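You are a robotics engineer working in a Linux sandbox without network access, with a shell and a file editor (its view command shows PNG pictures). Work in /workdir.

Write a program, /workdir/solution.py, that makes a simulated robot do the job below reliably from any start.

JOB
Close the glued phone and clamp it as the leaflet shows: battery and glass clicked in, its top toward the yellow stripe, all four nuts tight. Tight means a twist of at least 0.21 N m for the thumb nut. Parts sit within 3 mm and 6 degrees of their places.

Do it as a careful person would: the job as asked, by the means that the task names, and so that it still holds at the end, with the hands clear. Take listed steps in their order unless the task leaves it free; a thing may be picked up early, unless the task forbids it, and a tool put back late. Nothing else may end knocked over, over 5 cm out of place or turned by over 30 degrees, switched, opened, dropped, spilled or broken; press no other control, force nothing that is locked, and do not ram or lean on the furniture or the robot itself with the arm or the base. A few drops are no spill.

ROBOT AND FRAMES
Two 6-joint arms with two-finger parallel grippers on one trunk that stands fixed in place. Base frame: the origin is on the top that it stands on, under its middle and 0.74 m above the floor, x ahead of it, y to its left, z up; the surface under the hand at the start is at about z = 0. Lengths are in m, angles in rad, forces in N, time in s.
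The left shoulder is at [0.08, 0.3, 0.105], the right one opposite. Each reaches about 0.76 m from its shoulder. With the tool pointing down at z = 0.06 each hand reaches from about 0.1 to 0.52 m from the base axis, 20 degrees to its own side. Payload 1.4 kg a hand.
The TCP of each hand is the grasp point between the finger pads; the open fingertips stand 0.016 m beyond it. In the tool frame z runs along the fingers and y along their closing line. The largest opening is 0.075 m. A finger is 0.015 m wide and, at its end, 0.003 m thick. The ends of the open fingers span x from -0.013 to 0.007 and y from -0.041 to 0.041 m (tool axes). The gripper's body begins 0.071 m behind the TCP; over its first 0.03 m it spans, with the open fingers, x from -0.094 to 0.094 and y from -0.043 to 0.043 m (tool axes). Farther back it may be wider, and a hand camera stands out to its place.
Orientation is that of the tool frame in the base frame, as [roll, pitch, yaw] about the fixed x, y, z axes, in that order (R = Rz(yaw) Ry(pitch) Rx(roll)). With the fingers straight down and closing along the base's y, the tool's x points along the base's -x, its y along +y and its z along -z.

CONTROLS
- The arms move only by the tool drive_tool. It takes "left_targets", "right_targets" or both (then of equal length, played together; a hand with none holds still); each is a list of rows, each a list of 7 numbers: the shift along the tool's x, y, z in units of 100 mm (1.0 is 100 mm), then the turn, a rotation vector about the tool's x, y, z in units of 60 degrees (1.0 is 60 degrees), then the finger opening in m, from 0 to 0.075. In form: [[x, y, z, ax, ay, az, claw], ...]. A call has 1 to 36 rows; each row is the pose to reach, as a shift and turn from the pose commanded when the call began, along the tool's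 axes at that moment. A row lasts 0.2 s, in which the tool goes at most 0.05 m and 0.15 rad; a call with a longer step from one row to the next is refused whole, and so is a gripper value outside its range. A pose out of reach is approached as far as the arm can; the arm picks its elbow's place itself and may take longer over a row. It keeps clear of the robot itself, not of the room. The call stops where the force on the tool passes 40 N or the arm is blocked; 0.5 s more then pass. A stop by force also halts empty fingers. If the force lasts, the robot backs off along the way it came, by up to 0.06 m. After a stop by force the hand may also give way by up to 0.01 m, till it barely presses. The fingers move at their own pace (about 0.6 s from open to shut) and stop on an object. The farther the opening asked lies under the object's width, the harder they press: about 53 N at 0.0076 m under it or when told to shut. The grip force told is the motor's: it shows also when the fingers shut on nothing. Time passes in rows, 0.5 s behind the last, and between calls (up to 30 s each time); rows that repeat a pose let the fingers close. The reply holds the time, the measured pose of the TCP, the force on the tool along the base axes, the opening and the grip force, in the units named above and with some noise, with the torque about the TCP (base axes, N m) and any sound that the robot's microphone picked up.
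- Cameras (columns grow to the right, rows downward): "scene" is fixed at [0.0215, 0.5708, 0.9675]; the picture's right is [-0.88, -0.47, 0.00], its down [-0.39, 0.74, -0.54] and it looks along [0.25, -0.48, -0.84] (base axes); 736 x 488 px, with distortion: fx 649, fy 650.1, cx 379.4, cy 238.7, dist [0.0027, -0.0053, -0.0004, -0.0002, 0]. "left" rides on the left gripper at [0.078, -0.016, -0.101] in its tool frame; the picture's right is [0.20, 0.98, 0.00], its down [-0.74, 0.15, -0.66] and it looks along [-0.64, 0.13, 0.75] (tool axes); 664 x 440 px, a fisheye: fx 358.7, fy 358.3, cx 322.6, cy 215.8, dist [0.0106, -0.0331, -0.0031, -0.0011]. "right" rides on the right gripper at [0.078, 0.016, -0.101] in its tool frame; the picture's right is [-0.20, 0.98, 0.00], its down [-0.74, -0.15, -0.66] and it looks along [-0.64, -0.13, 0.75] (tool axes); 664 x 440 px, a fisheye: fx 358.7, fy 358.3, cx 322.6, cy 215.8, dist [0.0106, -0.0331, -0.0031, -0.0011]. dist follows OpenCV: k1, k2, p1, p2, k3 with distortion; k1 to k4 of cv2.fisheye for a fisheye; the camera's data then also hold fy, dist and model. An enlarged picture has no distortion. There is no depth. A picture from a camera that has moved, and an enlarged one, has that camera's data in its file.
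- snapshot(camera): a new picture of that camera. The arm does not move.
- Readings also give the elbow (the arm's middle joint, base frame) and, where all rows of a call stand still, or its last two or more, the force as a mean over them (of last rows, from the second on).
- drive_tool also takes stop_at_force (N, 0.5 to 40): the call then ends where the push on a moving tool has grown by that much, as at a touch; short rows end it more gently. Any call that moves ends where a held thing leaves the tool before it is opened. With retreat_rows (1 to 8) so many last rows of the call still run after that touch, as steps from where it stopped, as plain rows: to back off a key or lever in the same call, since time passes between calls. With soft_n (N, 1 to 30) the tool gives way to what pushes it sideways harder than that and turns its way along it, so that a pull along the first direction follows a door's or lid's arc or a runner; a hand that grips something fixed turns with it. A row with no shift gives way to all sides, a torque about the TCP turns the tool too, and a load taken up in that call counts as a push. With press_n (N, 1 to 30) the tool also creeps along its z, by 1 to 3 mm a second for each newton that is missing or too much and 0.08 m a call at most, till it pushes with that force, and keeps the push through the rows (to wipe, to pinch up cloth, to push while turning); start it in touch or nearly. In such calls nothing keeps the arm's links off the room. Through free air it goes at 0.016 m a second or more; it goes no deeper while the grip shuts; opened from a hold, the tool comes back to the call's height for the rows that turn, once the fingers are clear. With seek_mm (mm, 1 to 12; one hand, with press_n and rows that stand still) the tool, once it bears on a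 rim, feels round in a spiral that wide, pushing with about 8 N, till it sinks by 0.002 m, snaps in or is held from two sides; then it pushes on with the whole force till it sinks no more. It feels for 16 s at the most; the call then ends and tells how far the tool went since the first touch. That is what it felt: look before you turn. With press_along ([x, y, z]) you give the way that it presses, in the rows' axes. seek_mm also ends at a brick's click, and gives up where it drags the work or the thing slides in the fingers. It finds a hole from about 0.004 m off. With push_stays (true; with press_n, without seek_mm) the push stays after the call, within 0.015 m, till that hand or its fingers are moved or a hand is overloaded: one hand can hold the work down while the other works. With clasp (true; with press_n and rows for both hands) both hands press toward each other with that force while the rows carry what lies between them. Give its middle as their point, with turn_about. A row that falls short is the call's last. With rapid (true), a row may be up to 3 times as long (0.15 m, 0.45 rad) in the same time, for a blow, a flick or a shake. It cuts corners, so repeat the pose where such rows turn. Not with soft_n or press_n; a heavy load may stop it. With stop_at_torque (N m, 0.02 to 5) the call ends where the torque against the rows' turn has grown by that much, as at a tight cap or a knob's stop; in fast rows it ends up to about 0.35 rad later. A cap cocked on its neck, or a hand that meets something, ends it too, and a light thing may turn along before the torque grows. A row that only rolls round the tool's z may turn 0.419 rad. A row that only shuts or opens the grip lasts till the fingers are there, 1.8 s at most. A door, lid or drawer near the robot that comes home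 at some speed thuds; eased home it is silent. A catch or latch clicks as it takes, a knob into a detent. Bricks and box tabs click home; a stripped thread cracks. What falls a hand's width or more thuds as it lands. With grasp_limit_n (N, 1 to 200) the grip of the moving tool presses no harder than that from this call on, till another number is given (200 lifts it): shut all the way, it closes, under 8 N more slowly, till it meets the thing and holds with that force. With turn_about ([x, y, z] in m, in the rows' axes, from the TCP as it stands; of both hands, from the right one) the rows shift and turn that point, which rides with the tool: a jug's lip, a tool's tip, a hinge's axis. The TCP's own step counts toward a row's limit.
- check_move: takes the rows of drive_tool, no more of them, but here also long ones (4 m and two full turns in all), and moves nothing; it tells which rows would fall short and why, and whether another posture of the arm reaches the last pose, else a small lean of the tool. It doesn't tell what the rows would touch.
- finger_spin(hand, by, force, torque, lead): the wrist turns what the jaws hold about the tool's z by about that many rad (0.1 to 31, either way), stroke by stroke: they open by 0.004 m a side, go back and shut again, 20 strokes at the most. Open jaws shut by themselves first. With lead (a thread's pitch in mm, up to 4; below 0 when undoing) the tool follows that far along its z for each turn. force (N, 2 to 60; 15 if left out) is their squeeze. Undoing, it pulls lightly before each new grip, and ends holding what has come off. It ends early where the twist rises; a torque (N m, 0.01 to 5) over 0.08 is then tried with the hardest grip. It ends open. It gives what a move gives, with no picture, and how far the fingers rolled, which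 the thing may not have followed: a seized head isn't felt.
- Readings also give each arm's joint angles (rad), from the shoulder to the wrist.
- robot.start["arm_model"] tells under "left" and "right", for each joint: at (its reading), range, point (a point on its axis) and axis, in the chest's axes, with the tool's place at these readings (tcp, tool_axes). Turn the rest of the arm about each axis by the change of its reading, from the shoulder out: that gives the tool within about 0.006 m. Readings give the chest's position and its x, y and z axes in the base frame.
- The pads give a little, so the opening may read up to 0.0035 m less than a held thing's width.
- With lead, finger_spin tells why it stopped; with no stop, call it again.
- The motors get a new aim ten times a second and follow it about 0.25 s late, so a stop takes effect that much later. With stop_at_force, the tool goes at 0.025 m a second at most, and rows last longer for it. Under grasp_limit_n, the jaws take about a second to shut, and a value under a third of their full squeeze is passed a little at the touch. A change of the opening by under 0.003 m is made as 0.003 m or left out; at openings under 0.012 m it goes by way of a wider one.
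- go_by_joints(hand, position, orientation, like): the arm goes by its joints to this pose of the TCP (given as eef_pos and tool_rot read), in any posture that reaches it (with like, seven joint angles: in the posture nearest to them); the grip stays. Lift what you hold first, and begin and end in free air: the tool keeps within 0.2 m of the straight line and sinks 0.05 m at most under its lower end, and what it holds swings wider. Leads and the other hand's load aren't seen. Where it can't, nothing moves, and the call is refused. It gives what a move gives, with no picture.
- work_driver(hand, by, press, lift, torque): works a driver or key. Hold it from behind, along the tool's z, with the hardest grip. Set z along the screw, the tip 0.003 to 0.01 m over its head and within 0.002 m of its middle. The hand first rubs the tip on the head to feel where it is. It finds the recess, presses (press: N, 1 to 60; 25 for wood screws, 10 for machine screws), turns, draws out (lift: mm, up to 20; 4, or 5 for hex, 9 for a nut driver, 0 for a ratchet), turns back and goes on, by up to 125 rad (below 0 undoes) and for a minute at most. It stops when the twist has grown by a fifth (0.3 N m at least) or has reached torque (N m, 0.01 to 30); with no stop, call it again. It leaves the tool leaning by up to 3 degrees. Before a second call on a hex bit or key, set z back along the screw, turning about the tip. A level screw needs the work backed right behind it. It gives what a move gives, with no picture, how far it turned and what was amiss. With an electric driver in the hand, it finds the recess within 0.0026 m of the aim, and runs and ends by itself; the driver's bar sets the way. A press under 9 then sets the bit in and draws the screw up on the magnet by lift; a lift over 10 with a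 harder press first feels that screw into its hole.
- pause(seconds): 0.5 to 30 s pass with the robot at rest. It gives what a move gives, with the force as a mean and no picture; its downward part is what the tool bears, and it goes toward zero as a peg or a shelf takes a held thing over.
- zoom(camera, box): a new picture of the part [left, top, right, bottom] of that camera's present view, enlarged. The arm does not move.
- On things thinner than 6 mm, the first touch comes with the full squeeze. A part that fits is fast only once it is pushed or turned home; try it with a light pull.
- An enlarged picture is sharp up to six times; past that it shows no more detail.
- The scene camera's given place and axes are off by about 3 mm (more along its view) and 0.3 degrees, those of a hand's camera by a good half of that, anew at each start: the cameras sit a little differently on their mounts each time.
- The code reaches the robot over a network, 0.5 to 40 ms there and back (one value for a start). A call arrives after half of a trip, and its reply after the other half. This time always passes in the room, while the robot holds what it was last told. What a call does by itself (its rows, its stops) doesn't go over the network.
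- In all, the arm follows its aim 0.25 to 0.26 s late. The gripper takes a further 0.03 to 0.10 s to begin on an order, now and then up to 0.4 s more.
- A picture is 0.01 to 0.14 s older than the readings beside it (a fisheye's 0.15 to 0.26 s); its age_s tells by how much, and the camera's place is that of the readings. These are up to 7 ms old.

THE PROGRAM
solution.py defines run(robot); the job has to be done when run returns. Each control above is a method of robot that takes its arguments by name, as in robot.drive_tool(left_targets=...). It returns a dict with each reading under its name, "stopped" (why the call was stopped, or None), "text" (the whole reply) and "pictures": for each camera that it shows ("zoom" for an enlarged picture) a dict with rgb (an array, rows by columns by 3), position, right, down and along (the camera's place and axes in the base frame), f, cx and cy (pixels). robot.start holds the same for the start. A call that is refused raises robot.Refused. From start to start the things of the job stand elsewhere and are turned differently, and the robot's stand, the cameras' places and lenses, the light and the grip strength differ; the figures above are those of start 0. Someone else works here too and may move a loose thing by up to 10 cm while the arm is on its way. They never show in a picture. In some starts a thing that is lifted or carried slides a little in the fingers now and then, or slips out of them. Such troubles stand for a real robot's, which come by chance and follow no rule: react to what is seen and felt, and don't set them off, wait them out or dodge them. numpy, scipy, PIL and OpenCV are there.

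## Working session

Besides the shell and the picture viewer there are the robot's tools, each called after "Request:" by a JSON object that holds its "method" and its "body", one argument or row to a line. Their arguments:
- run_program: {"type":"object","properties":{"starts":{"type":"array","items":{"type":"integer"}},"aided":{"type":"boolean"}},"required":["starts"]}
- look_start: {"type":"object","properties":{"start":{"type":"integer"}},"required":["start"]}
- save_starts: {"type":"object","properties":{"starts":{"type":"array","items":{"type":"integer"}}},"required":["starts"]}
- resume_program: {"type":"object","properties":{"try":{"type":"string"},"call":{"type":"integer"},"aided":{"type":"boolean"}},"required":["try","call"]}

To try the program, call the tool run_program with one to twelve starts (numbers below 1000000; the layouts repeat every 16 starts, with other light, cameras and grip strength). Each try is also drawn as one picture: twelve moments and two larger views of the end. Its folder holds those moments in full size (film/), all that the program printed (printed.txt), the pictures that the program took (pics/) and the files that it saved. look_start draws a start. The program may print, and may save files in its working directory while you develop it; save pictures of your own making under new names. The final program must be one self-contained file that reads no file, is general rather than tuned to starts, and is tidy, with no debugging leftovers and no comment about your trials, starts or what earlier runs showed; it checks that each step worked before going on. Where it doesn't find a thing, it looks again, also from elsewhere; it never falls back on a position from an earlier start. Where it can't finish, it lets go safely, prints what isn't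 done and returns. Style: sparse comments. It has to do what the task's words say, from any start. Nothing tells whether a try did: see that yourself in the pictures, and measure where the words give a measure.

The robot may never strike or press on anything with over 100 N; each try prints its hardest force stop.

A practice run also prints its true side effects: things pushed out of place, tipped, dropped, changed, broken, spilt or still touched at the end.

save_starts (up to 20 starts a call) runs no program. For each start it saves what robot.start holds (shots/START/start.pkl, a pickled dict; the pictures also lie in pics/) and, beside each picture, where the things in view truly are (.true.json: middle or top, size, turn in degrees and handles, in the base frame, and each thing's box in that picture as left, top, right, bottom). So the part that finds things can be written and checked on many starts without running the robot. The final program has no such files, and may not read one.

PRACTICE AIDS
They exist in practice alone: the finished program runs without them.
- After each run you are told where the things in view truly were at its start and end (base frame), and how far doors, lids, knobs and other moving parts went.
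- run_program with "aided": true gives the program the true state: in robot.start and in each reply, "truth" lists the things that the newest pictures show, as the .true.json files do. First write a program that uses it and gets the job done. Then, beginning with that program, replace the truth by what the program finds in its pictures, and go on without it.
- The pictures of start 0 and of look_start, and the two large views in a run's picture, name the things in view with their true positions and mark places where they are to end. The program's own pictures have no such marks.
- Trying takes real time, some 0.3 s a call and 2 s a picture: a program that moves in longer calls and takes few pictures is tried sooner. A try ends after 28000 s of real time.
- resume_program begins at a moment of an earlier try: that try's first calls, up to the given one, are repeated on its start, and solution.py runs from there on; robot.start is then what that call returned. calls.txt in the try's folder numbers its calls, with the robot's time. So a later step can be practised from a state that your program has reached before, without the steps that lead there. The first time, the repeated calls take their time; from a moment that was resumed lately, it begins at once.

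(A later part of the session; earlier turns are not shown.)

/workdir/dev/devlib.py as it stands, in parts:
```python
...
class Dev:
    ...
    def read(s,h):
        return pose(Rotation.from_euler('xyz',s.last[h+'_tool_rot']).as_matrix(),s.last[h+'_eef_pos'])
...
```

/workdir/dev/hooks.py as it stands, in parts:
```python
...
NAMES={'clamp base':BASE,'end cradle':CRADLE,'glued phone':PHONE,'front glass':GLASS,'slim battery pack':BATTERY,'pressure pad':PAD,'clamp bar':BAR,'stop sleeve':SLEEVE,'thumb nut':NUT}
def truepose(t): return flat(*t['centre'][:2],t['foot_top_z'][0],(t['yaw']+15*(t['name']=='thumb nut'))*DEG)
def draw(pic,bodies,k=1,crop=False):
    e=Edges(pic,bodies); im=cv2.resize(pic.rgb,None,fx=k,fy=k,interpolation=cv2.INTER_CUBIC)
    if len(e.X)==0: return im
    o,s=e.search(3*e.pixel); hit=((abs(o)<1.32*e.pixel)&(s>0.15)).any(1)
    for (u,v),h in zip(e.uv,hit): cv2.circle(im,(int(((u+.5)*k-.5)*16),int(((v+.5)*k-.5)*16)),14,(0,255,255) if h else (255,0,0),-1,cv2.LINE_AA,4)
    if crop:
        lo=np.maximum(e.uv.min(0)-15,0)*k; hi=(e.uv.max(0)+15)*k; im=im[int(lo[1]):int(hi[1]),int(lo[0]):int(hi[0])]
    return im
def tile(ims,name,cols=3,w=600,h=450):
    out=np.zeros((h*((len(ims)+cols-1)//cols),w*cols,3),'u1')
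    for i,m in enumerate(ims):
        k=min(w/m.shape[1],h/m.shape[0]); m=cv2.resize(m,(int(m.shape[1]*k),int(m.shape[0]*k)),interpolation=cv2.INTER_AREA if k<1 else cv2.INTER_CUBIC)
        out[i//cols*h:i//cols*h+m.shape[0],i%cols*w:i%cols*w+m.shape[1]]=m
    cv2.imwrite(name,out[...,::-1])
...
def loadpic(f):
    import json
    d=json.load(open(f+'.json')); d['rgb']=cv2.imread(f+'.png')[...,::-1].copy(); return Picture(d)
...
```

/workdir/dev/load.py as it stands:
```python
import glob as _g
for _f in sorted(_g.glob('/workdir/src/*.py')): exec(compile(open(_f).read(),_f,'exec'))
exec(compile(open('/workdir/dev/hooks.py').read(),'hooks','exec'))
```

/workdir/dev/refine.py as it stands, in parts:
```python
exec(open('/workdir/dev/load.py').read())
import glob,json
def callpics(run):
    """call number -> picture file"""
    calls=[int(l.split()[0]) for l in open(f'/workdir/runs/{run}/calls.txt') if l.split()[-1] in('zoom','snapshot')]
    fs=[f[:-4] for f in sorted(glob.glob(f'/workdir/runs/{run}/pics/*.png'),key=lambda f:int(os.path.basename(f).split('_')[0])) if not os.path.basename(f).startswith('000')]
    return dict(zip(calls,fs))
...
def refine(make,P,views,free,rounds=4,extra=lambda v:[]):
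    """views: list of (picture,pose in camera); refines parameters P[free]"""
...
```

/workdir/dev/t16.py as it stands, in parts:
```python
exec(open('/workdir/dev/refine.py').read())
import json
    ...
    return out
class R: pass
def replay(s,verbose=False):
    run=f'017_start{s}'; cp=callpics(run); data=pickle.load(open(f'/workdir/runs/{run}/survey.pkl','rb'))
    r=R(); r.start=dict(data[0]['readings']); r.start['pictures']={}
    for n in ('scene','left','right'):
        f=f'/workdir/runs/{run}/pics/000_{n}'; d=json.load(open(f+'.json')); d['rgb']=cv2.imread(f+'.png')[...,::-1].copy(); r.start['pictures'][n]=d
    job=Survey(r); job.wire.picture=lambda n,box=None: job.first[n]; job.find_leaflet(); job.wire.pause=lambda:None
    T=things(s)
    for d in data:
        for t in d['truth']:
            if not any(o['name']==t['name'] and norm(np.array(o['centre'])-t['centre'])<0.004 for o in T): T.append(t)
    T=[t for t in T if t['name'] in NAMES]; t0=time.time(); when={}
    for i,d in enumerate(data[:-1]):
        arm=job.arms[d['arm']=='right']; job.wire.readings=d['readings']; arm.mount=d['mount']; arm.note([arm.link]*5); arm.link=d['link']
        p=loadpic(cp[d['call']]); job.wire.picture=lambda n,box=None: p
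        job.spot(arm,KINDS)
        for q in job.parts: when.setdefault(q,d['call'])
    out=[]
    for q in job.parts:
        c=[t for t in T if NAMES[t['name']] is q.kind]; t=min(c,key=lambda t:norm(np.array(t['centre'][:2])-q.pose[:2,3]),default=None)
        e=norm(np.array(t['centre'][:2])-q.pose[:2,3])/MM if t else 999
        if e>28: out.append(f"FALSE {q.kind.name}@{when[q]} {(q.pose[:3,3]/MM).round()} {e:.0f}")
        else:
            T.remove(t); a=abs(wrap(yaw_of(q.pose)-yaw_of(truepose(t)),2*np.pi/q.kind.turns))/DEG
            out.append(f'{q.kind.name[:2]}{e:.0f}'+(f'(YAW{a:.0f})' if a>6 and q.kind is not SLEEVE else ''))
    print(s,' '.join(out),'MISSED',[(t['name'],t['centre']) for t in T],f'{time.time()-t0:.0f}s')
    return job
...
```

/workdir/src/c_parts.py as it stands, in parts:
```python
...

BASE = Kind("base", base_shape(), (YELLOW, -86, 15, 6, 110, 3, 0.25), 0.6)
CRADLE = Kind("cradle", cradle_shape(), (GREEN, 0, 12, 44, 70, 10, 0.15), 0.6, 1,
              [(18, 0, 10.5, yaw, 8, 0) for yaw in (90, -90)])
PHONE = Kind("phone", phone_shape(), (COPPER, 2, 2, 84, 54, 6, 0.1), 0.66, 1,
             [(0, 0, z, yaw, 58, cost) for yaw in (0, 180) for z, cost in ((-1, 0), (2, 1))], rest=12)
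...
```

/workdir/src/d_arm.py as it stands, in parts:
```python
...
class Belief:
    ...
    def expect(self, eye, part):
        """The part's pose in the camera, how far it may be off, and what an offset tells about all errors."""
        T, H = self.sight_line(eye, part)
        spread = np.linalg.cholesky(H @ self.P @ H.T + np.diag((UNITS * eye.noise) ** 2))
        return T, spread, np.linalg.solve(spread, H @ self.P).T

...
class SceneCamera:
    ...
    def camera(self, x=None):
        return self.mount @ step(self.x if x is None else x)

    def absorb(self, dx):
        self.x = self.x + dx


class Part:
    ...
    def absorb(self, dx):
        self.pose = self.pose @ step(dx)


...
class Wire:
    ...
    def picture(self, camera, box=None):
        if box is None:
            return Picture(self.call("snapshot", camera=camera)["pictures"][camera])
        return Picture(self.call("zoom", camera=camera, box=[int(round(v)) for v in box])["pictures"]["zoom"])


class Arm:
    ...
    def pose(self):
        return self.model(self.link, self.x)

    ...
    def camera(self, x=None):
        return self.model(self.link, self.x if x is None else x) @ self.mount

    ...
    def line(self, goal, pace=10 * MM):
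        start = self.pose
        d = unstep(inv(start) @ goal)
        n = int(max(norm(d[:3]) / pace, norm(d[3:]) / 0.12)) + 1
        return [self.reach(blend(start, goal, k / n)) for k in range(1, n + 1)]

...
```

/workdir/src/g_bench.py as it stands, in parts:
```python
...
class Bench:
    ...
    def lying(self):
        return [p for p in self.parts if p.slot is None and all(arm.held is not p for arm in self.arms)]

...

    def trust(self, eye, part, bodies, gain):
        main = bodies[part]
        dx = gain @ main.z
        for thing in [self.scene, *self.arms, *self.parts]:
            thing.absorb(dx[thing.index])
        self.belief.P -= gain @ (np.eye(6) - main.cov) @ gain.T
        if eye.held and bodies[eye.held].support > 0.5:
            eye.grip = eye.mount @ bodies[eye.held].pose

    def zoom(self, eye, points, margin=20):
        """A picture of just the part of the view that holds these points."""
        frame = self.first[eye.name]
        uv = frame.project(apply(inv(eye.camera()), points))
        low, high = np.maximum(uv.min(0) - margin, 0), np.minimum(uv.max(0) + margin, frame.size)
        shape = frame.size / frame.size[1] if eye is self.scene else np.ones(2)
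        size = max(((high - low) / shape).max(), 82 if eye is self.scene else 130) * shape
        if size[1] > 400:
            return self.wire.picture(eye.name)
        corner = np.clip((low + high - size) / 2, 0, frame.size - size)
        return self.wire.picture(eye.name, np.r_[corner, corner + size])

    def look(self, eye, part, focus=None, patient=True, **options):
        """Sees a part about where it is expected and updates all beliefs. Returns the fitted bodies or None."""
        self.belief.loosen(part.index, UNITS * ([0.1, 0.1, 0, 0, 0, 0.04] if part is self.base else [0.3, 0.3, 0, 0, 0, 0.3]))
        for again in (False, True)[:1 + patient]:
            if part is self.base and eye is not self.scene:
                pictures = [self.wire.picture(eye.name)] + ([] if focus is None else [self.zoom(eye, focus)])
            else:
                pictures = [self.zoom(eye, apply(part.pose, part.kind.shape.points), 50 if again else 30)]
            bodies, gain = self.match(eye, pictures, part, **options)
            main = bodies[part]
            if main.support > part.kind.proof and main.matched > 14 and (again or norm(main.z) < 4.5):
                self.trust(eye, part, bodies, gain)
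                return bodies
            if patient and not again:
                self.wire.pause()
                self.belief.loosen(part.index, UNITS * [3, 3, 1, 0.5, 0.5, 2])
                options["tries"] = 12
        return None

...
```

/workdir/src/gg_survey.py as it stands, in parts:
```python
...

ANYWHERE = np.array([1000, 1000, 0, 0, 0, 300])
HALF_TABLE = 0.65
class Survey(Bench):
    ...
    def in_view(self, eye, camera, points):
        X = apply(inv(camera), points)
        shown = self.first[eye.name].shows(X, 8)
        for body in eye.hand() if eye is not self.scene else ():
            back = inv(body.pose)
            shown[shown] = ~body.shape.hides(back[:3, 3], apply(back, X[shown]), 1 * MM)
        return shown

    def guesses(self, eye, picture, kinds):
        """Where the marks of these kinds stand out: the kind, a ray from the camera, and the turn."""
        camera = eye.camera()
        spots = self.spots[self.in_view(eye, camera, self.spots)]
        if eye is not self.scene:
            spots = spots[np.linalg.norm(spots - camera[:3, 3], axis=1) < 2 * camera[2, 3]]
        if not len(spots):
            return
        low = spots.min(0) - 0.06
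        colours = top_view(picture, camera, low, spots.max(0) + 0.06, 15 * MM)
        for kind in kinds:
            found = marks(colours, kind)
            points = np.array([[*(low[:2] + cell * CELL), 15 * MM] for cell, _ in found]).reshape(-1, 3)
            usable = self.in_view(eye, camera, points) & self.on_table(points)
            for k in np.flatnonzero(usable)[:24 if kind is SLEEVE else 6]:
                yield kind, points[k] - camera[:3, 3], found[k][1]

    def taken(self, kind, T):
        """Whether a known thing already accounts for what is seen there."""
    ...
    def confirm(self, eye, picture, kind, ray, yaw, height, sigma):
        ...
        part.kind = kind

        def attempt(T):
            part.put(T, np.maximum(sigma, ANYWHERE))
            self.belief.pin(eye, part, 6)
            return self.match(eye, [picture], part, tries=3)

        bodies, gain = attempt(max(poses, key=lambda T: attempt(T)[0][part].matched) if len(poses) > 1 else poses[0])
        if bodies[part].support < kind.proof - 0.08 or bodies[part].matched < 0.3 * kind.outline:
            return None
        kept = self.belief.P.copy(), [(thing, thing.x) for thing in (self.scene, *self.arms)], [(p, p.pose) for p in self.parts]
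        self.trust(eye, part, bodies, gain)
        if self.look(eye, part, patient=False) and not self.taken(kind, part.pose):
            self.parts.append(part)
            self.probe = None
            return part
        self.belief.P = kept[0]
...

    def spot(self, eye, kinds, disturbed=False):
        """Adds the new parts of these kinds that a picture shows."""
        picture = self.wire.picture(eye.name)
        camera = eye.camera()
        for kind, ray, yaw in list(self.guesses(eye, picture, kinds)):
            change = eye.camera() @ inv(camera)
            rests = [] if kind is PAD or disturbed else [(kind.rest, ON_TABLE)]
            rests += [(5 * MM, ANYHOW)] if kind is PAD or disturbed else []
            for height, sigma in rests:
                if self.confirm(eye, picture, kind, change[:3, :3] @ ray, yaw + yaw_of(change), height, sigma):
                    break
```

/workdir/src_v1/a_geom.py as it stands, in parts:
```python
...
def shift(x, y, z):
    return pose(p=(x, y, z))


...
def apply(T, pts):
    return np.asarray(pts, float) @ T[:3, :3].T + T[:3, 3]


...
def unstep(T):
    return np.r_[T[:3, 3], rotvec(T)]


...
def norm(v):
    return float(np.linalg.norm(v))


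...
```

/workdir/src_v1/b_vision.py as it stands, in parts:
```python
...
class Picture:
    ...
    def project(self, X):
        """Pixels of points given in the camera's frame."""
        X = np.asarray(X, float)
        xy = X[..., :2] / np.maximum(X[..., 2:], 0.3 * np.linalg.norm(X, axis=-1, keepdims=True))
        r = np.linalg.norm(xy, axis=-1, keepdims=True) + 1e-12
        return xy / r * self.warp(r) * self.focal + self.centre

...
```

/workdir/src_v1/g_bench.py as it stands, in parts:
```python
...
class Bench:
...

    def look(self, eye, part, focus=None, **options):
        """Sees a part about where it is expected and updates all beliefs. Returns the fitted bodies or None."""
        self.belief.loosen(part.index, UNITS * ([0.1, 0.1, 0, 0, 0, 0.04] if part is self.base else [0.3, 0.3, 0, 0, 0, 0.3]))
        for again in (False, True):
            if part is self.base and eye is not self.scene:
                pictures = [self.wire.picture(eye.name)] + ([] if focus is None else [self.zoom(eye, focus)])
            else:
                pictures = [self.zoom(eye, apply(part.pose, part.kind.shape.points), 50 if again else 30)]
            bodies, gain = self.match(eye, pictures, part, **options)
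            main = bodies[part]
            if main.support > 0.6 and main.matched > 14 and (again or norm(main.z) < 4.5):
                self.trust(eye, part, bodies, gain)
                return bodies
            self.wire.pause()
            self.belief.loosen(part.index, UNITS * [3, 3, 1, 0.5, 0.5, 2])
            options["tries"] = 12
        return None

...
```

View /workdir/start0/pics/000_scene.png

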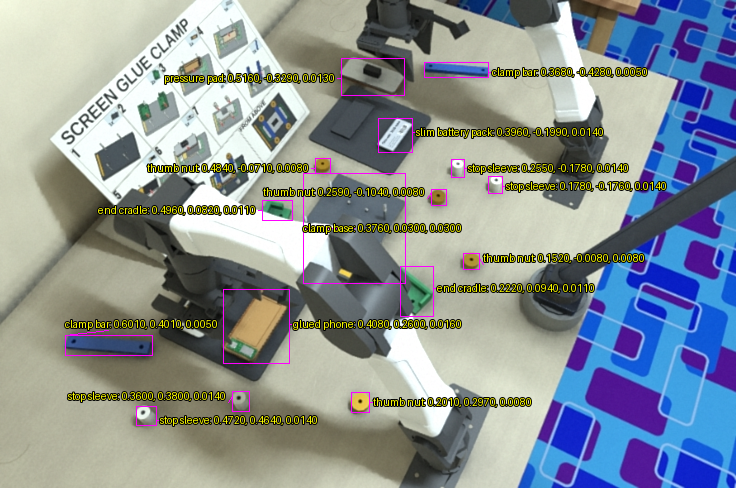

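```bash
cd /workdir; cat > dev/t17.py <<'E'
exec(open('/workdir/dev/refine.py').read())
s=sys.argv[1]; run=f'017_start{s}'; cp=callpics(run); data=pickle.load(open(f'/workdir/runs/{run}/survey.pkl','rb'))
ims=[]
for d in data[:-1]:
    im=loadpic(cp[d['call']]).rgb.copy(); cv2.putText(im,str(d['call'])+d['arm'],(10,30),0,1,(255,0,0),2); ims.append(im)
tile(ims,'/tmp/a.png',4,498,330)
E
python3 dev/t17.py 17
```

```text
(no output)
```

View /tmp/a.png

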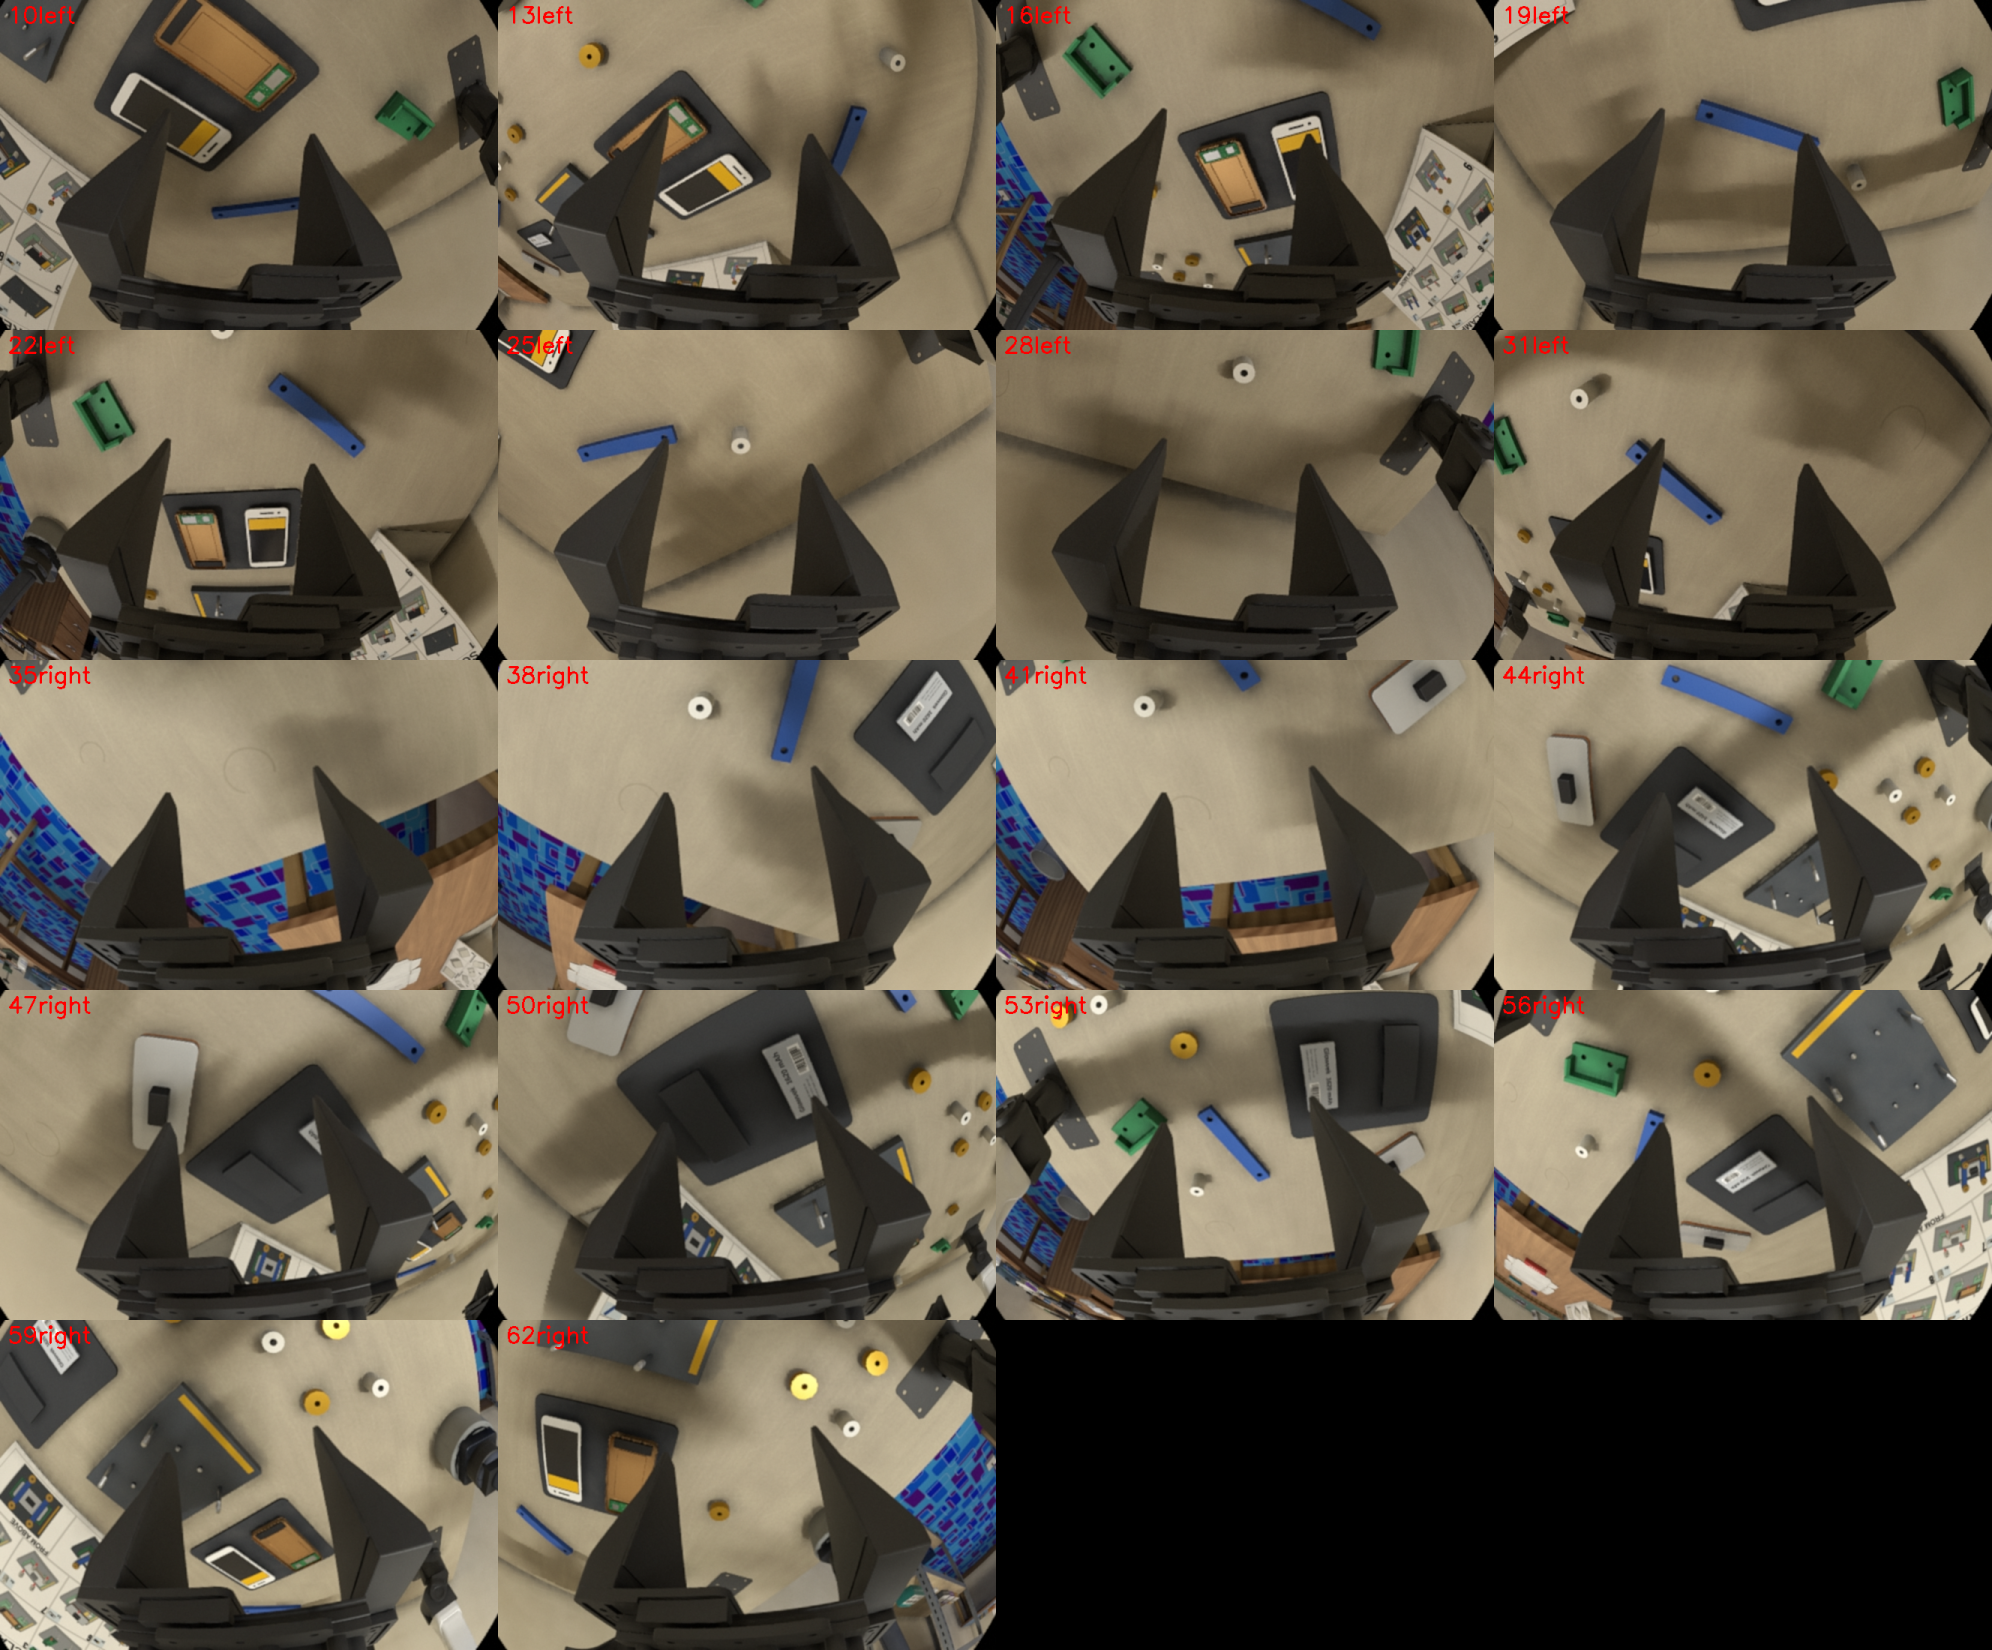

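```bash
cd /workdir; cat > dev/t18.py <<'E'
__name__='x'
exec(open('/workdir/dev/t16.py').read())
_g=Survey.guesses; IMS=[]
def guesses(self,eye,picture,kinds):
    out=list(_g(self,eye,picture,kinds)); im=picture.rgb.copy(); C=eye.camera()
    for kind,ray,yaw in out:
        u,v=picture.project(C[:3,:3].T@ray); cv2.circle(im,(int(u),int(v)),4,(255,0,0),1); cv2.putText(im,kind.name[:3],(int(u)+4,int(v)),0,.5,(255,0,255),1)
        d=np.array([np.cos(yaw),np.sin(yaw),0])*0.015; a=picture.project(C[:3,:3].T@(ray+d)); cv2.line(im,(int(u),int(v)),tuple(int(x) for x in a),(255,0,0),1)
    IMS.append(im); return []
Survey.guesses=guesses
replay(int(sys.argv[1]))
tile([IMS[i] for i in eval(sys.argv[2])],'/tmp/a.png',3,664,440)
E
python3 dev/t18.py 17 '[0,1,4,11,14,15,16,17,12]'
```

```text
17  MISSED [('clamp base', [0.39, -0.139, 0.03]), ('end cradle', [0.183, 0.253, 0.011]), ('end cradle', [0.175, -0.378, 0.011]), ('stop sleeve', [0.126, -0.134, 0.014]), ('stop sleeve', [0.315, 0.357, 0.014]), ('stop sleeve', [0.21, -0.219, 0.014]), ('stop sleeve', [0.223, -0.49, 0.014]), ('clamp bar', [0.429, 0.275, 0.005]), ('clamp bar', [0.293, -0.438, 0.005]), ('glued phone', [0.308, 0.063, 0.016]), ('pressure pad', [0.495, -0.511, 0.013]), ('thumb nut', [0.195, -0.139, 0.008]), ('thumb nut', [0.181, 0.057, 0.008]), ('thumb nut', [0.274, -0.292, 0.008]), ('thumb nut', [0.146, -0.208, 0.008]), ('slim battery pack', [0.403, -0.354, 0.014]), ('front glass', [0.402, 0.082, 0.014])] 4s
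```

View /tmp/a.png

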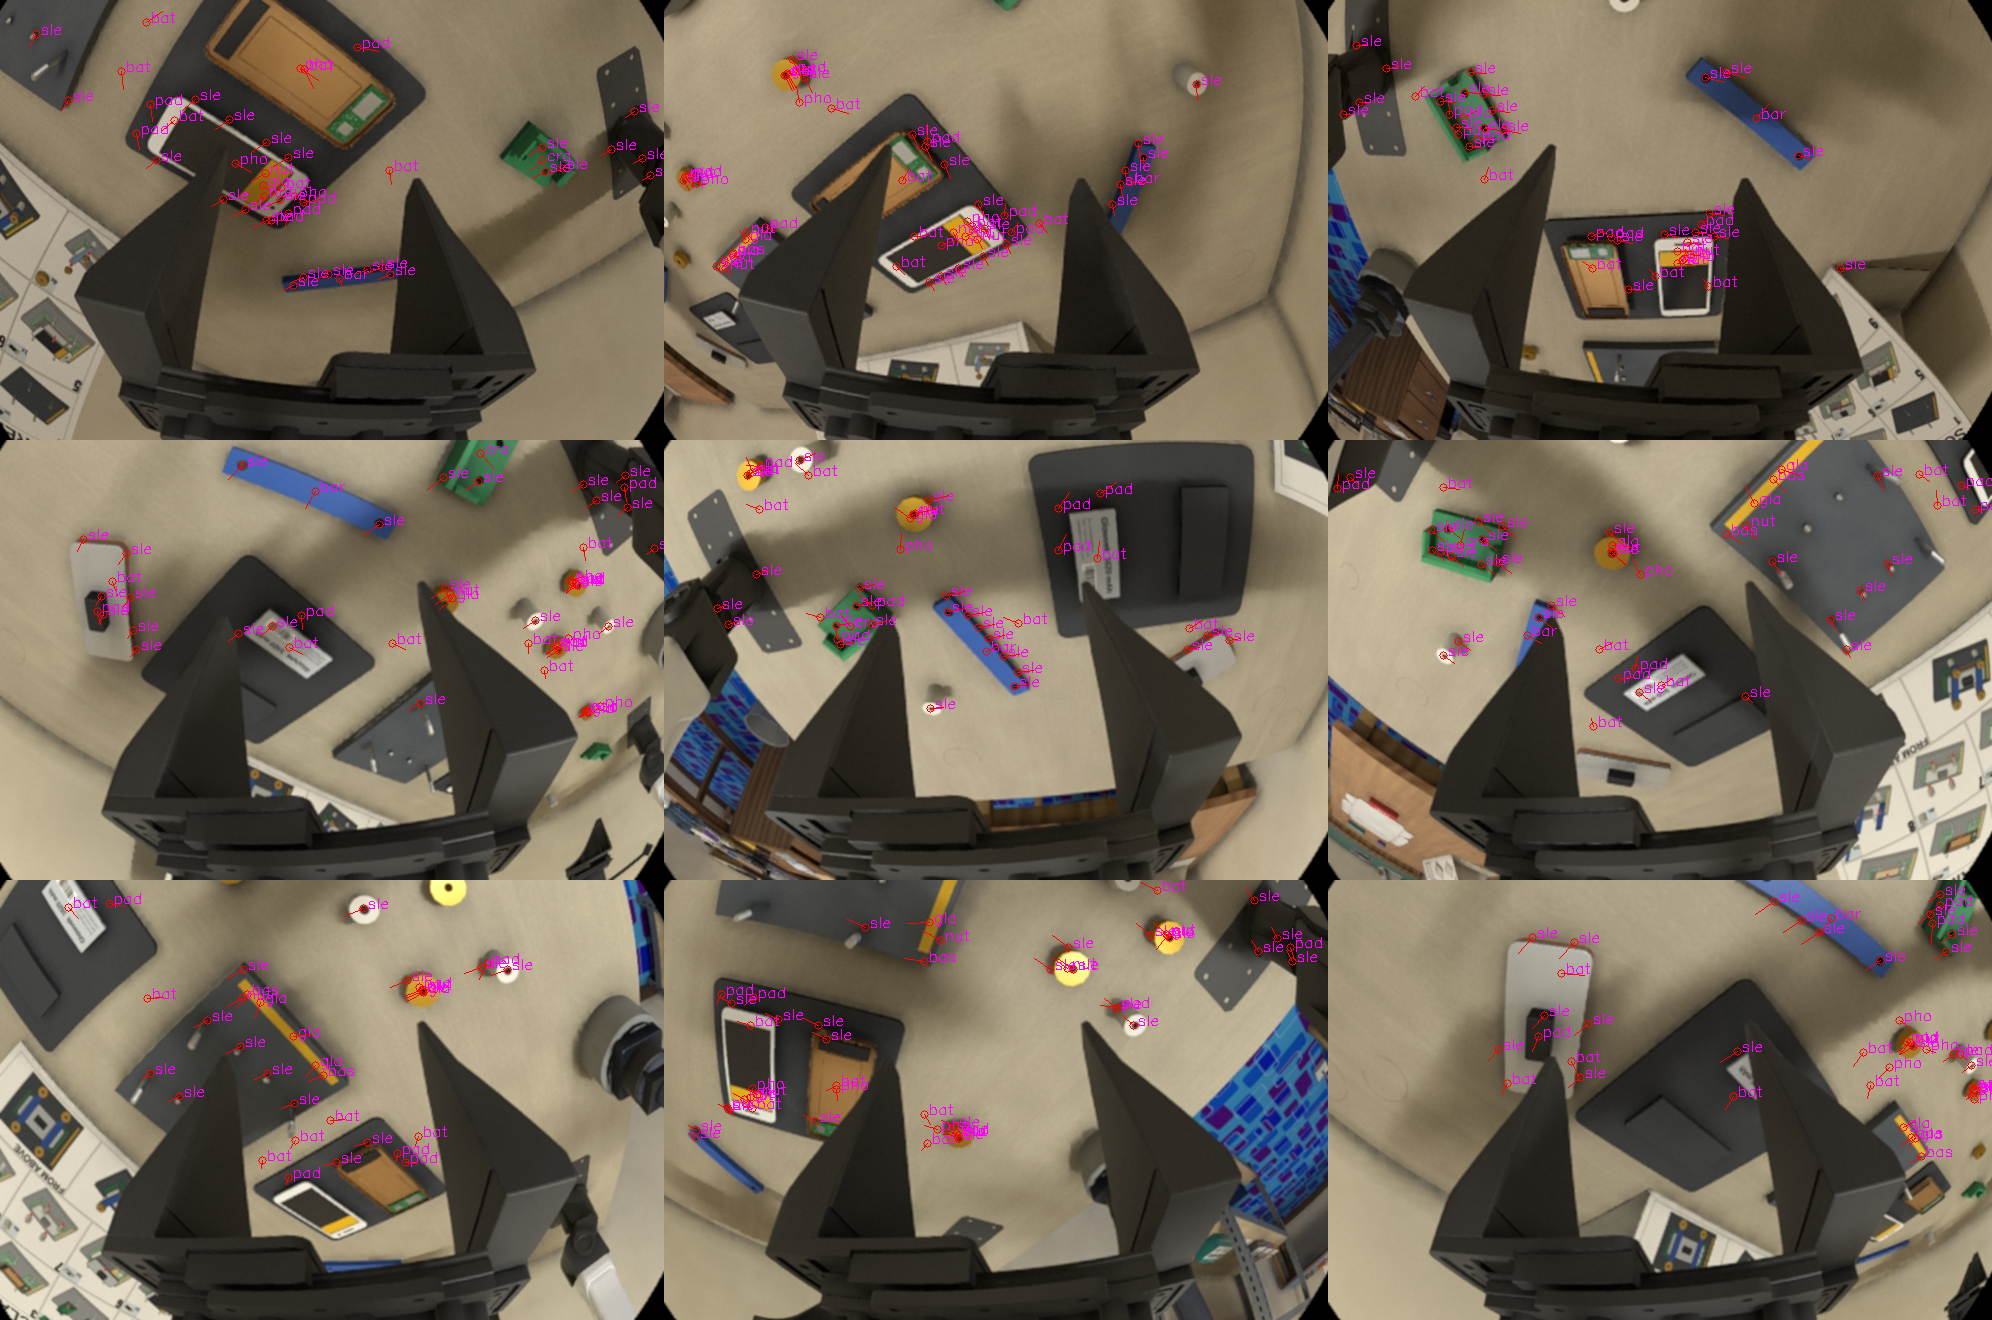

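```bash
cd /workdir; python3 - <<'E'
import pickle
d=pickle.load(open('runs/017_start17/survey.pkl','rb'))
print(d[0]['truth'][:3]); print(d[0].keys())
E
cat > dev/t19.py <<'E'
__name__='x'
exec(open('/workdir/dev/t16.py').read())
_m=Bench.match; IMS=[]; n=[0]
def match(self,eye,pictures,part,**k):
    r,g=_m(self,eye,pictures,part,**k); b=r[part]
    if part.kind.name==sys.argv[2]:
        T,sp,_=self.belief.expect(eye,part)
        print(part.kind.name,(part.pose[:3,3]/MM).round(),f'sup {b.support:.2f} m {b.matched:.0f}/{part.kind.outline} z {norm(b.z):.1f}',(np.linalg.norm(sp,axis=1)/UNITS).round(1),(b.delta/UNITS).round(1))
        IMS.append(draw(pictures[0],list(r.values()),3,True))
    return r,g
Bench.match=match
KINDS=[k for k in KINDS if k.name==sys.argv[2]]
replay(int(sys.argv[1]))
tile(IMS[:20],'/tmp/a.png',5,380,300)
E
python3 dev/t19.py 17 bar
```

```text
[{'name': 'clamp base', 'centre': [0.39, -0.139, 0.03], 'size': [0.19, 0.14, 0.06], 'yaw': 9.0, 'tilt': 0, 'foot_top_z': [0.0, 0.061]}, {'name': 'end cradle', 'centre': [0.183, 0.253, 0.011], 'size': [0.044, 0.072, 0.022], 'yaw': -154.0, 'tilt': 0, 'foot_top_z': [0.0, 0.023]}, {'name': 'end cradle', 'centre': [0.175, -0.378, 0.011], 'size': [0.044, 0.072, 0.022], 'yaw': -64.0, 'tilt': 0, 'foot_top_z': [0.0, 0.023]}]
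dict_keys(['call', 'arm', 'link', 'mount', 'truth', 'leaflet', 'readings'])
bar [406. 257.   0.] sup 0.93 m 269/352 z 1.9 [16.7  4.1 13.4  3.7  1.9  6. ] [ 23.8  -3.6 -16.8   0.    1.5  -2.8]
bar [406. 257.   0.] sup 0.00 m 0/352 z 0.0 [3.1 1.3 2.4 1.7 1.  2.1] [-0.   0.   0.   0.   0.   0.1]
bar [392. 288.   0.] sup 0.69 m 165/352 z 1.1 [ 8.4 10.4 14.6  3.8  1.7  6. ] [  7.6  -9.6 -11.1   2.6  -0.5  -2. ]
bar [457. 264.   0.] sup 0.56 m 90/352 z 1.1 [ 3.3  9.1 18.3  3.8  1.6  6. ] [-1.6 -0.3 -0.4  0.1 -0.   5.8]
bar [429. 265.   0.] sup 0.99 m 240/352 z 1.2 [ 9.3  5.1 14.7  3.7  1.7  6. ] [ 6.8  2.8 -7.4  0.6 -0.7 -2.8]
bar [429. 265.   0.] sup 0.87 m 225/352 z 7.7 [1.2 0.8 1.8 1.4 0.9 0.9] [ 2.2  0.2 -0.  -0.2 -1.  -2.2]
bar [433. 279.   0.] sup 0.99 m 316/352 z 3.4 [ 4.8  9.5 17.7  3.7  1.7  6. ] [-0.9 -0.4 -2.1 -3.   4.5 -4.1]
bar [433. 279.   0.] sup 0.12 m 37/352 z 0.2 [1.2 1.6 1.7 0.9 1.  0.4] [-0.2  0.2 -0.1  0.   0.   0. ]
bar [441. 284.   0.] sup 0.99 m 274/352 z 1.4 [ 9.  12.8 19.2  3.5  2.2  6. ] [-0.5  1.6  1.7 -2.  -1.1 -4.6]
bar [441. 284.   0.] sup 0.10 m 26/352 z 1.3 [1.3 1.3 1.9 0.8 1.  0.5] [-1.3 -0.3  0.5  0.1  0.3  0.1]
bar [443. 278.   0.] sup 0.98 m 243/352 z 1.8 [10.7  8.8 15.   3.1  2.7  6. ] [-3.2  2.3 -1.6 -1.5 -0.3  5.5]
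bar [443. 278.   0.] sup 0.18 m 42/352 z 2.3 [1.3 0.9 1.6 1.  1.  0.8] [-1.5 -0.5  0.1 -0.1  0.1 -0.1]
bar [ 292. -451.    0.] sup 0.88 m 191/352 z 1.6 [ 4.4  3.7 11.8  3.5  2.1  6. ] [ 0.6 -4.  -3.1 -1.2 -1.6  3.2]
bar [ 292. -451.    0.] sup 0.00 m 1/352 z 0.1 [0.9 1.3 2.2 2.  1.2 0.6] [-0. -0.  0. -0.  0. -0.]
bar [ 315. -499.    0.] sup 0.27 m 21/352 z 2.6 [ 3.   3.5 13.   3.4  2.3  6. ] [-4.3 -0.2  6.1 -0.6 -0.7 12. ]
bar [ 300. -449.    0.] sup 0.90 m 294/352 z 1.4 [ 4.3  3.3 12.8  2.8  3.1  6. ] [ 1.4 -1.5  0.9 -1.4 -2.9  2.9]
bar [ 300. -449.    0.] sup 0.04 m 12/352 z 0.4 [0.7 1.  1.1 1.4 1.1 0.4] [-0.1  0.1  0.  -0.1 -0.2 -0.1]
bar [ 296. -452.    0.] sup 1.00 m 87/352 z 1.2 [ 3.2  7.  11.7  2.9  3.   6. ] [ 0.4  4.2 -9.6 -1.1 -0.9  2.8]
bar [ 306. -441.    0.] sup 0.97 m 296/352 z 1.8 [ 6.4  9.4 12.4  2.3  3.4  6. ] [-2.7 -1.  -4.3 -1.9 -2.3  3.5]
bar [ 306. -441.    0.] sup 0.00 m 0/352 z 0.1 [1.2 1.8 2.  0.8 1.2 0.5] [ 0.  0. -0.  0. -0. -0.]
bar [ 287. -410.    0.] sup 0.07 m 5/352 z 0.7 [ 3.3 10.1 11.   1.6  3.8  6. ] [-0.6 -1.  -1.   0.1  0.1  3.6]
17  MISSED [('clamp base', [0.39, -0.139, 0.03]), ('end cradle', [0.183, 0.253, 0.011]), ('end cradle', [0.175, -0.378, 0.011]), ('stop sleeve', [0.126, -0.134, 0.014]), ('stop sleeve', [0.315, 0.357, 0.014]), ('stop sleeve', [0.21, -0.219, 0.014]), ('stop sleeve', [0.223, -0.49, 0.014]), ('clamp bar', [0.429, 0.275, 0.005]), ('clamp bar', [0.293, -0.438, 0.005]), ('glued phone', [0.308, 0.063, 0.016]), ('pressure pad', [0.495, -0.511, 0.013]), ('thumb nut', [0.195, -0.139, 0.008]), ('thumb nut', [0.181, 0.057, 0.008]), ('thumb nut', [0.274, -0.292, 0.008]), ('thumb nut', [0.146, -0.208, 0.008]), ('slim battery pack', [0.403, -0.354, 0.014]), ('front glass', [0.402, 0.082, 0.014])] 2s
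```

```bash
cd /workdir; python3 - <<'E'
import re
p='src/g_bench.py'; s=open(p).read()
old=s[s.index("    def trust("):s.index("    def zoom(")]
new='''    def trust(self, eye, part, bodies, gain):
        """Updates all beliefs from a fit; the second round takes up what the linear step has left."""
        main = bodies[part]
        z, noise = main.z, (UNITS * eye.noise) ** 2 * np.linalg.solve(main.spread.T, main.z)
        for _ in range(2):
            dx = gain @ z
            for thing in [self.scene, *self.arms, *self.parts]:
                thing.absorb(dx[thing.index])
            z = np.linalg.solve(main.spread, unstep(inv(part.pose) @ eye.camera() @ main.pose) - noise)
        self.belief.P -= gain @ (np.eye(6) - main.cov) @ gain.T
        if eye.held and bodies[eye.held].support > 0.5:
            eye.grip = eye.mount @ bodies[eye.held].pose

'''
s=s.replace(old,new)
s=s.replace("def look(self, eye, part, focus=None, patient=True, **options):","def look(self, eye, part, focus=None, **options):")
s=s.replace("for again in (False, True)[:1 + patient]:","for again in (False, True):").replace("if patient and not again:","if not again:")
open(p,'w').write(s)
p='src/gg_survey.py'; s=open(p).read()
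old=s[s.index("        if bodies[part].support < kind.proof - 0.08"):s.index("    def spot(")]
new='''        body = bodies[part]
        if not self.proven(body, kind, 0.08):
            return None
        fit([self.zoom(eye, apply(eye.camera() @ body.pose, kind.shape.points))], list(bodies.values()), (2, 1.2))
        if not self.proven(body, kind) or self.taken(kind, eye.camera() @ body.pose):
            return None
        self.parts.append(part)
        self.probe = None
        self.trust(eye, part, bodies, gain)
        return part

    @staticmethod
    def proven(body, kind, grace=0.0):
        return body.support > kind.proof - grace and body.matched > 0.3 * kind.outline and norm(body.z) < 5

    def review(self, eye, picture):
        """Learns about the arm from the known parts in a picture."""
        for part in sorted(self.lying(), key=lambda p: -p.kind.radius):
            if self.in_view(eye, eye.camera(), part.pose[None, :3, 3])[0]:
                bodies, gain = self.match(eye, [picture], part)
                if self.proven(bodies[part], part.kind):
                    self.trust(eye, part, bodies, gain)

'''
s=s.replace(old,new).replace("np.array([1000, 1000, 0, 0, 0, 300])","np.array([3e4, 3e4, 0, 0, 0, 1e4])")
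s=s.replace("""        camera = eye.camera()
        for kind, ray, yaw in list""","""        self.review(eye, picture)
        camera = eye.camera()
        for kind, ray, yaw in list""")
open(p,'w').write(s)
p='src/c_parts.py'; s=open(p).read()
s=s.replace("(YELLOW, -86, 15, 6, 110, 3, 0.25)","(YELLOW, -86, 15, 6, 120, 6, 0.25)").replace("(COPPER, 2, 2, 84, 54, 6, 0.1)","(COPPER, 2, 2, 84, 54, 9, 0.1)")
open(p,'w').write(s)
E
(python3 dev/t16.py 17 18 19 20 21 22 > /tmp/o1 2>&1 & python3 dev/t16.py 23 25 26 27 30 31 > /tmp/o2 2>&1; wait); cat /tmp/o1 /tmp/o2
```

```text
17 ph13 gl15 cr19 ba19 nu14(YAW7) nu10 nu7 sl20 ba4 ba7 sl1 pa7 cr4 nu8 sl8 sl10 ba11 MISSED [] 35s
18 ba11 cr4 sl8 sl6 gl9 ba10 nu4(YAW13) nu9(YAW7) sl12 pa16 nu14(YAW14) ba13 nu10 cr7 ba12 FALSE sleeve@50 [  66. -264.    0.] 145 sl12 MISSED [('glued phone', [0.39, 0.155, 0.016])] 38s
19 FALSE glass@10 [470. 266.  12.] 999 cr10 ba7 nu10 nu10(YAW8) sl14 ba8 nu7(YAW7) sl14 cr14 ba16 pa2 ba3 nu3 sl3 sl5 FALSE battery@62 [259. 172.  12.] 999 MISSED [('glued phone', [0.384, 0.262, 0.016])] 38s
20 nu8(YAW15) sl7 cr6 ba4 nu8(YAW12) nu9(YAW14) sl8 sl10 ph7 gl10 ba6 cr10 ba10 pa12 nu14 sl13 ba9 MISSED [] 42s
21 ph7 gl7 cr7 ba4 nu11 nu2(YAW10) sl8 sl9 FALSE sleeve@10 [ 192. -305.    0.] 105 FALSE battery@13 [139.  51.  12.] 569 nu2(YAW10) cr27 FALSE pad@35 [ 441. -523.   14.] 30 FALSE battery@35 [ 362. -457.   12.] 31 FALSE battery@35 [338. -66.  12.] 415 FALSE nut@35 [ 369. -696.   -1.] 29 FALSE nut@35 [ 213. -294.    0.] 444 sl24 FALSE sleeve@35 [ 221. -155.    0.] 47 FALSE bar@41 [ 530. -597.   -0.] 32 sl9 FALSE sleeve@53 [ 62. -85.   0.] 999 ba24 FALSE sleeve@62 [ 430. -239.    0.] 999 MISSED [('clamp bar', [0.513, -0.624, 0.005]), ('pressure pad', [0.423, -0.546, 0.023]), ('thumb nut', [0.35, -0.717, 0.008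]), ('slim battery pack', [0.342, -0.481, 0.014])] 35s
22 cr2 ba11 ba3 nu7(YAW13) sl7 cr2 nu6(YAW14) sl3 ba5 FALSE glass@22 [504. 274.  11.] 999 nu12(YAW8) FALSE battery@28 [407. 273.  12.] 999 ph10 nu3 sl2 pa4 sl5 ba4 FALSE sleeve@65 [120. -43.   0.] 999 MISSED [] 37s
23 ba4 cr3 sl1 sl3 gl2 ph1 ba1 nu2 nu1(YAW6) ba6 pa9(YAW17) ba5 nu5 sl6 nu4 cr4 sl4 FALSE sleeve@65 [394. 309.  -0.] 999 MISSED [] 40s
25 cr8 ba16 sl11 sl6 gl12 sl13 FALSE battery@16 [386.  -7.  12.] 423 nu10 ba11 nu5(YAW8) nu6(YAW7) pa6 cr5 sl6 ba8 nu6(YAW6) ba9 MISSED [('glued phone', [0.379, 0.003, 0.016])] 34s
26 ba3 cr2 cr3 nu1(YAW11) nu1 sl2 sl2 nu3(YAW7) nu4 sl2 FALSE glass@16 [488. 270.  11.] 999 ba3 FALSE battery@25 [377. 286.  12.] 477 FALSE bar@44 [ 390. -445.   -0.] 36 FALSE pad@47 [ 327. -389.   -1.] 37 FALSE sleeve@59 [ 238. -208.    0.] 33 FALSE battery@62 [ 399. -115.   12.] 76 FALSE sleeve@65 [468. 211.   0.] 511 MISSED [('stop sleeve', [0.221, -0.236, 0.014]), ('clamp bar', [0.354, -0.447, 0.005]), ('glued phone', [0.392, 0.267, 0.016]), ('pressure pad', [0.291, -0.395, 0.02]), ('slim battery pack', [0.393, -0.191, 0.014])] 37s
27 ba5 ba1 nu1 FALSE nut@10 [390.  10.  -0.] 238 sl3 sl1 cr4 nu5 FALSE sleeve@13 [143. -91.   0.] 281 gl3 nu3 ph3 cr10 nu7(YAW10) sl10 sl7 ba9 pa10 ba9 FALSE battery@47 [ 187. -109.   12.] 999 MISSED [] 36s
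30 cr8 cr9 nu11(YAW9) nu8(YAW14) sl9 ba8 nu5 gl5 ba7 FALSE sleeve@19 [262. 141.   0.] 267 FALSE battery@22 [238. 144.  12.] 300 sl4 sl4 ph6 pa15 ba14 nu17 FALSE sleeve@47 [120. -54.   0.] 94 ba18 sl14 MISSED [] 37s
31 ph10 cr9 ba10 sl6 sl8 FALSE glass@13 [516. 174.  12.] 999 nu5 nu5(YAW7) ba19 nu17(YAW12) sl12 pa19 cr16 nu13 ba16 ba13 sl10 MISSED [] 39s
```

```bash
cd /workdir; python3 - <<'E'
p='dev/t16.py'; s=open(p).read()
s=s.replace("    T=[t for t in T if t['name'] in NAMES]; t0","""    if not any(t['name']=='front glass' for t in T):
        t=dict([t for t in T if t['name']=='glued phone'][0]); t['centre']=list((truepose(t)@shift(0,0.096,0))[:3,3]); t['name']='front glass'; T.append(t)
    T=[t for t in T if t['name'] in NAMES]; t0""")
s=s.replace("if e>28: out.append(f\"FALSE {q.kind.name}@{when[q]} {(q.pose[:3,3]/MM).round()} {e:.0f}\")","""if e>40:
            out.append(f"FALSE {q.kind.name}@{when[q]} {e:.0f} {q.info[0]}"); cv2.imwrite(f'/tmp/false/{s}_{when[q]}_{q.kind.name}_{q.index[0]}.png',q.info[1][...,::-1])""")
s=s.replace("if a>6 and q.kind is not SLEEVE","if a>6 and q.kind not in (SLEEVE,NUT)")
s=s.replace("class R: pass","""class R: pass
_trust=Bench.trust
def trust(self,eye,part,bodies,gain):
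    b=bodies[part]
    if not hasattr(part,'info'): part.info=(f'{b.support:.2f}/{b.matched/part.kind.outline:.2f}/{norm(b.z):.1f}',draw(self.wire.picture(eye.name),list(bodies.values()),4,True))
    _trust(self,eye,part,bodies,gain)
Bench.trust=trust""")
open(p,'w').write(s)
E
cat > dev/all16.sh <<'E'
rm -rf /tmp/false; mkdir -p /tmp/false
(python3 dev/t16.py 17 18 19 20 21 22 > /tmp/o1 2>&1 & python3 dev/t16.py 23 25 26 27 30 31 > /tmp/o2 2>&1; wait); cat /tmp/o1 /tmp/o2
python3 - <<'F'
exec(open('/workdir/dev/load.py').read())
ims=[]
for f in sorted(_g.glob('/tmp/false/*.png')):
    m=cv2.imread(f)[...,::-1].copy(); m=cv2.resize(m,None,fx=260/max(m.shape),fy=260/max(m.shape)); cv2.putText(m,f[11:-4],(2,14),0,.5,(255,255,0),1); ims.append(m)
if ims: tile(ims,'/tmp/a.png',7,260,260)
F
E
bash dev/all16.sh | grep -o "^[0-9]* \|FALSE [a-z]*@[0-9]* [0-9]* [0-9./]*\|MISSED.*" | tr '\n' ' '
```

```text
17  MISSED [] 39s 18  FALSE sleeve@50 145 0.76/0.31/1.6 MISSED [('glued phone', [0.39, 0.155, 0.016])] 39s 19  FALSE battery@62 999 0.91/0.49/2.0 MISSED [('glued phone', [0.384, 0.262, 0.016])] 41s 20  MISSED [] 42s 21  FALSE sleeve@10 105 0.72/0.60/0.6 FALSE battery@13 569 1.00/0.38/2.2 FALSE battery@35 999 0.87/0.31/1.4 FALSE nut@35 999 0.98/0.57/1.1 FALSE sleeve@35 47 0.86/0.72/0.5 FALSE sleeve@53 999 0.76/0.53/0.9 FALSE sleeve@62 999 0.75/0.33/0.8 MISSED [] 36s 22  FALSE battery@28 999 1.00/0.60/2.4 FALSE sleeve@65 999 0.79/0.51/2.4 MISSED [] 39s 23  FALSE sleeve@65 999 0.75/0.63/0.9 MISSED [] 42s 25  FALSE battery@16 423 0.89/0.32/0.9 MISSED [('glued phone', [0.379, 0.003, 0.016])] 35s 26  FALSE battery@25 477 0.88/0.40/1.1 FALSE battery@62 76 0.92/0.64/1.1 FALSE sleeve@65 999 0.78/0.60/0.9 MISSED [('glued phone', [0.392, 0.267, 0.016]), ('slim battery pack', [0.393, -0.191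, 0.014])] 39s 27  FALSE nut@10 238 0.76/0.32/0.8 FALSE sleeve@13 281 0.76/0.49/2.0 FALSE battery@47 999 0.91/0.53/1.2 MISSED [] 36s 30  FALSE sleeve@19 267 0.74/0.48/1.9 FALSE battery@22 300 0.87/0.50/1.4 FALSE sleeve@47 94 0.76/0.63/0.7 MISSED [] 37s 31  MISSED [] 41s 
```

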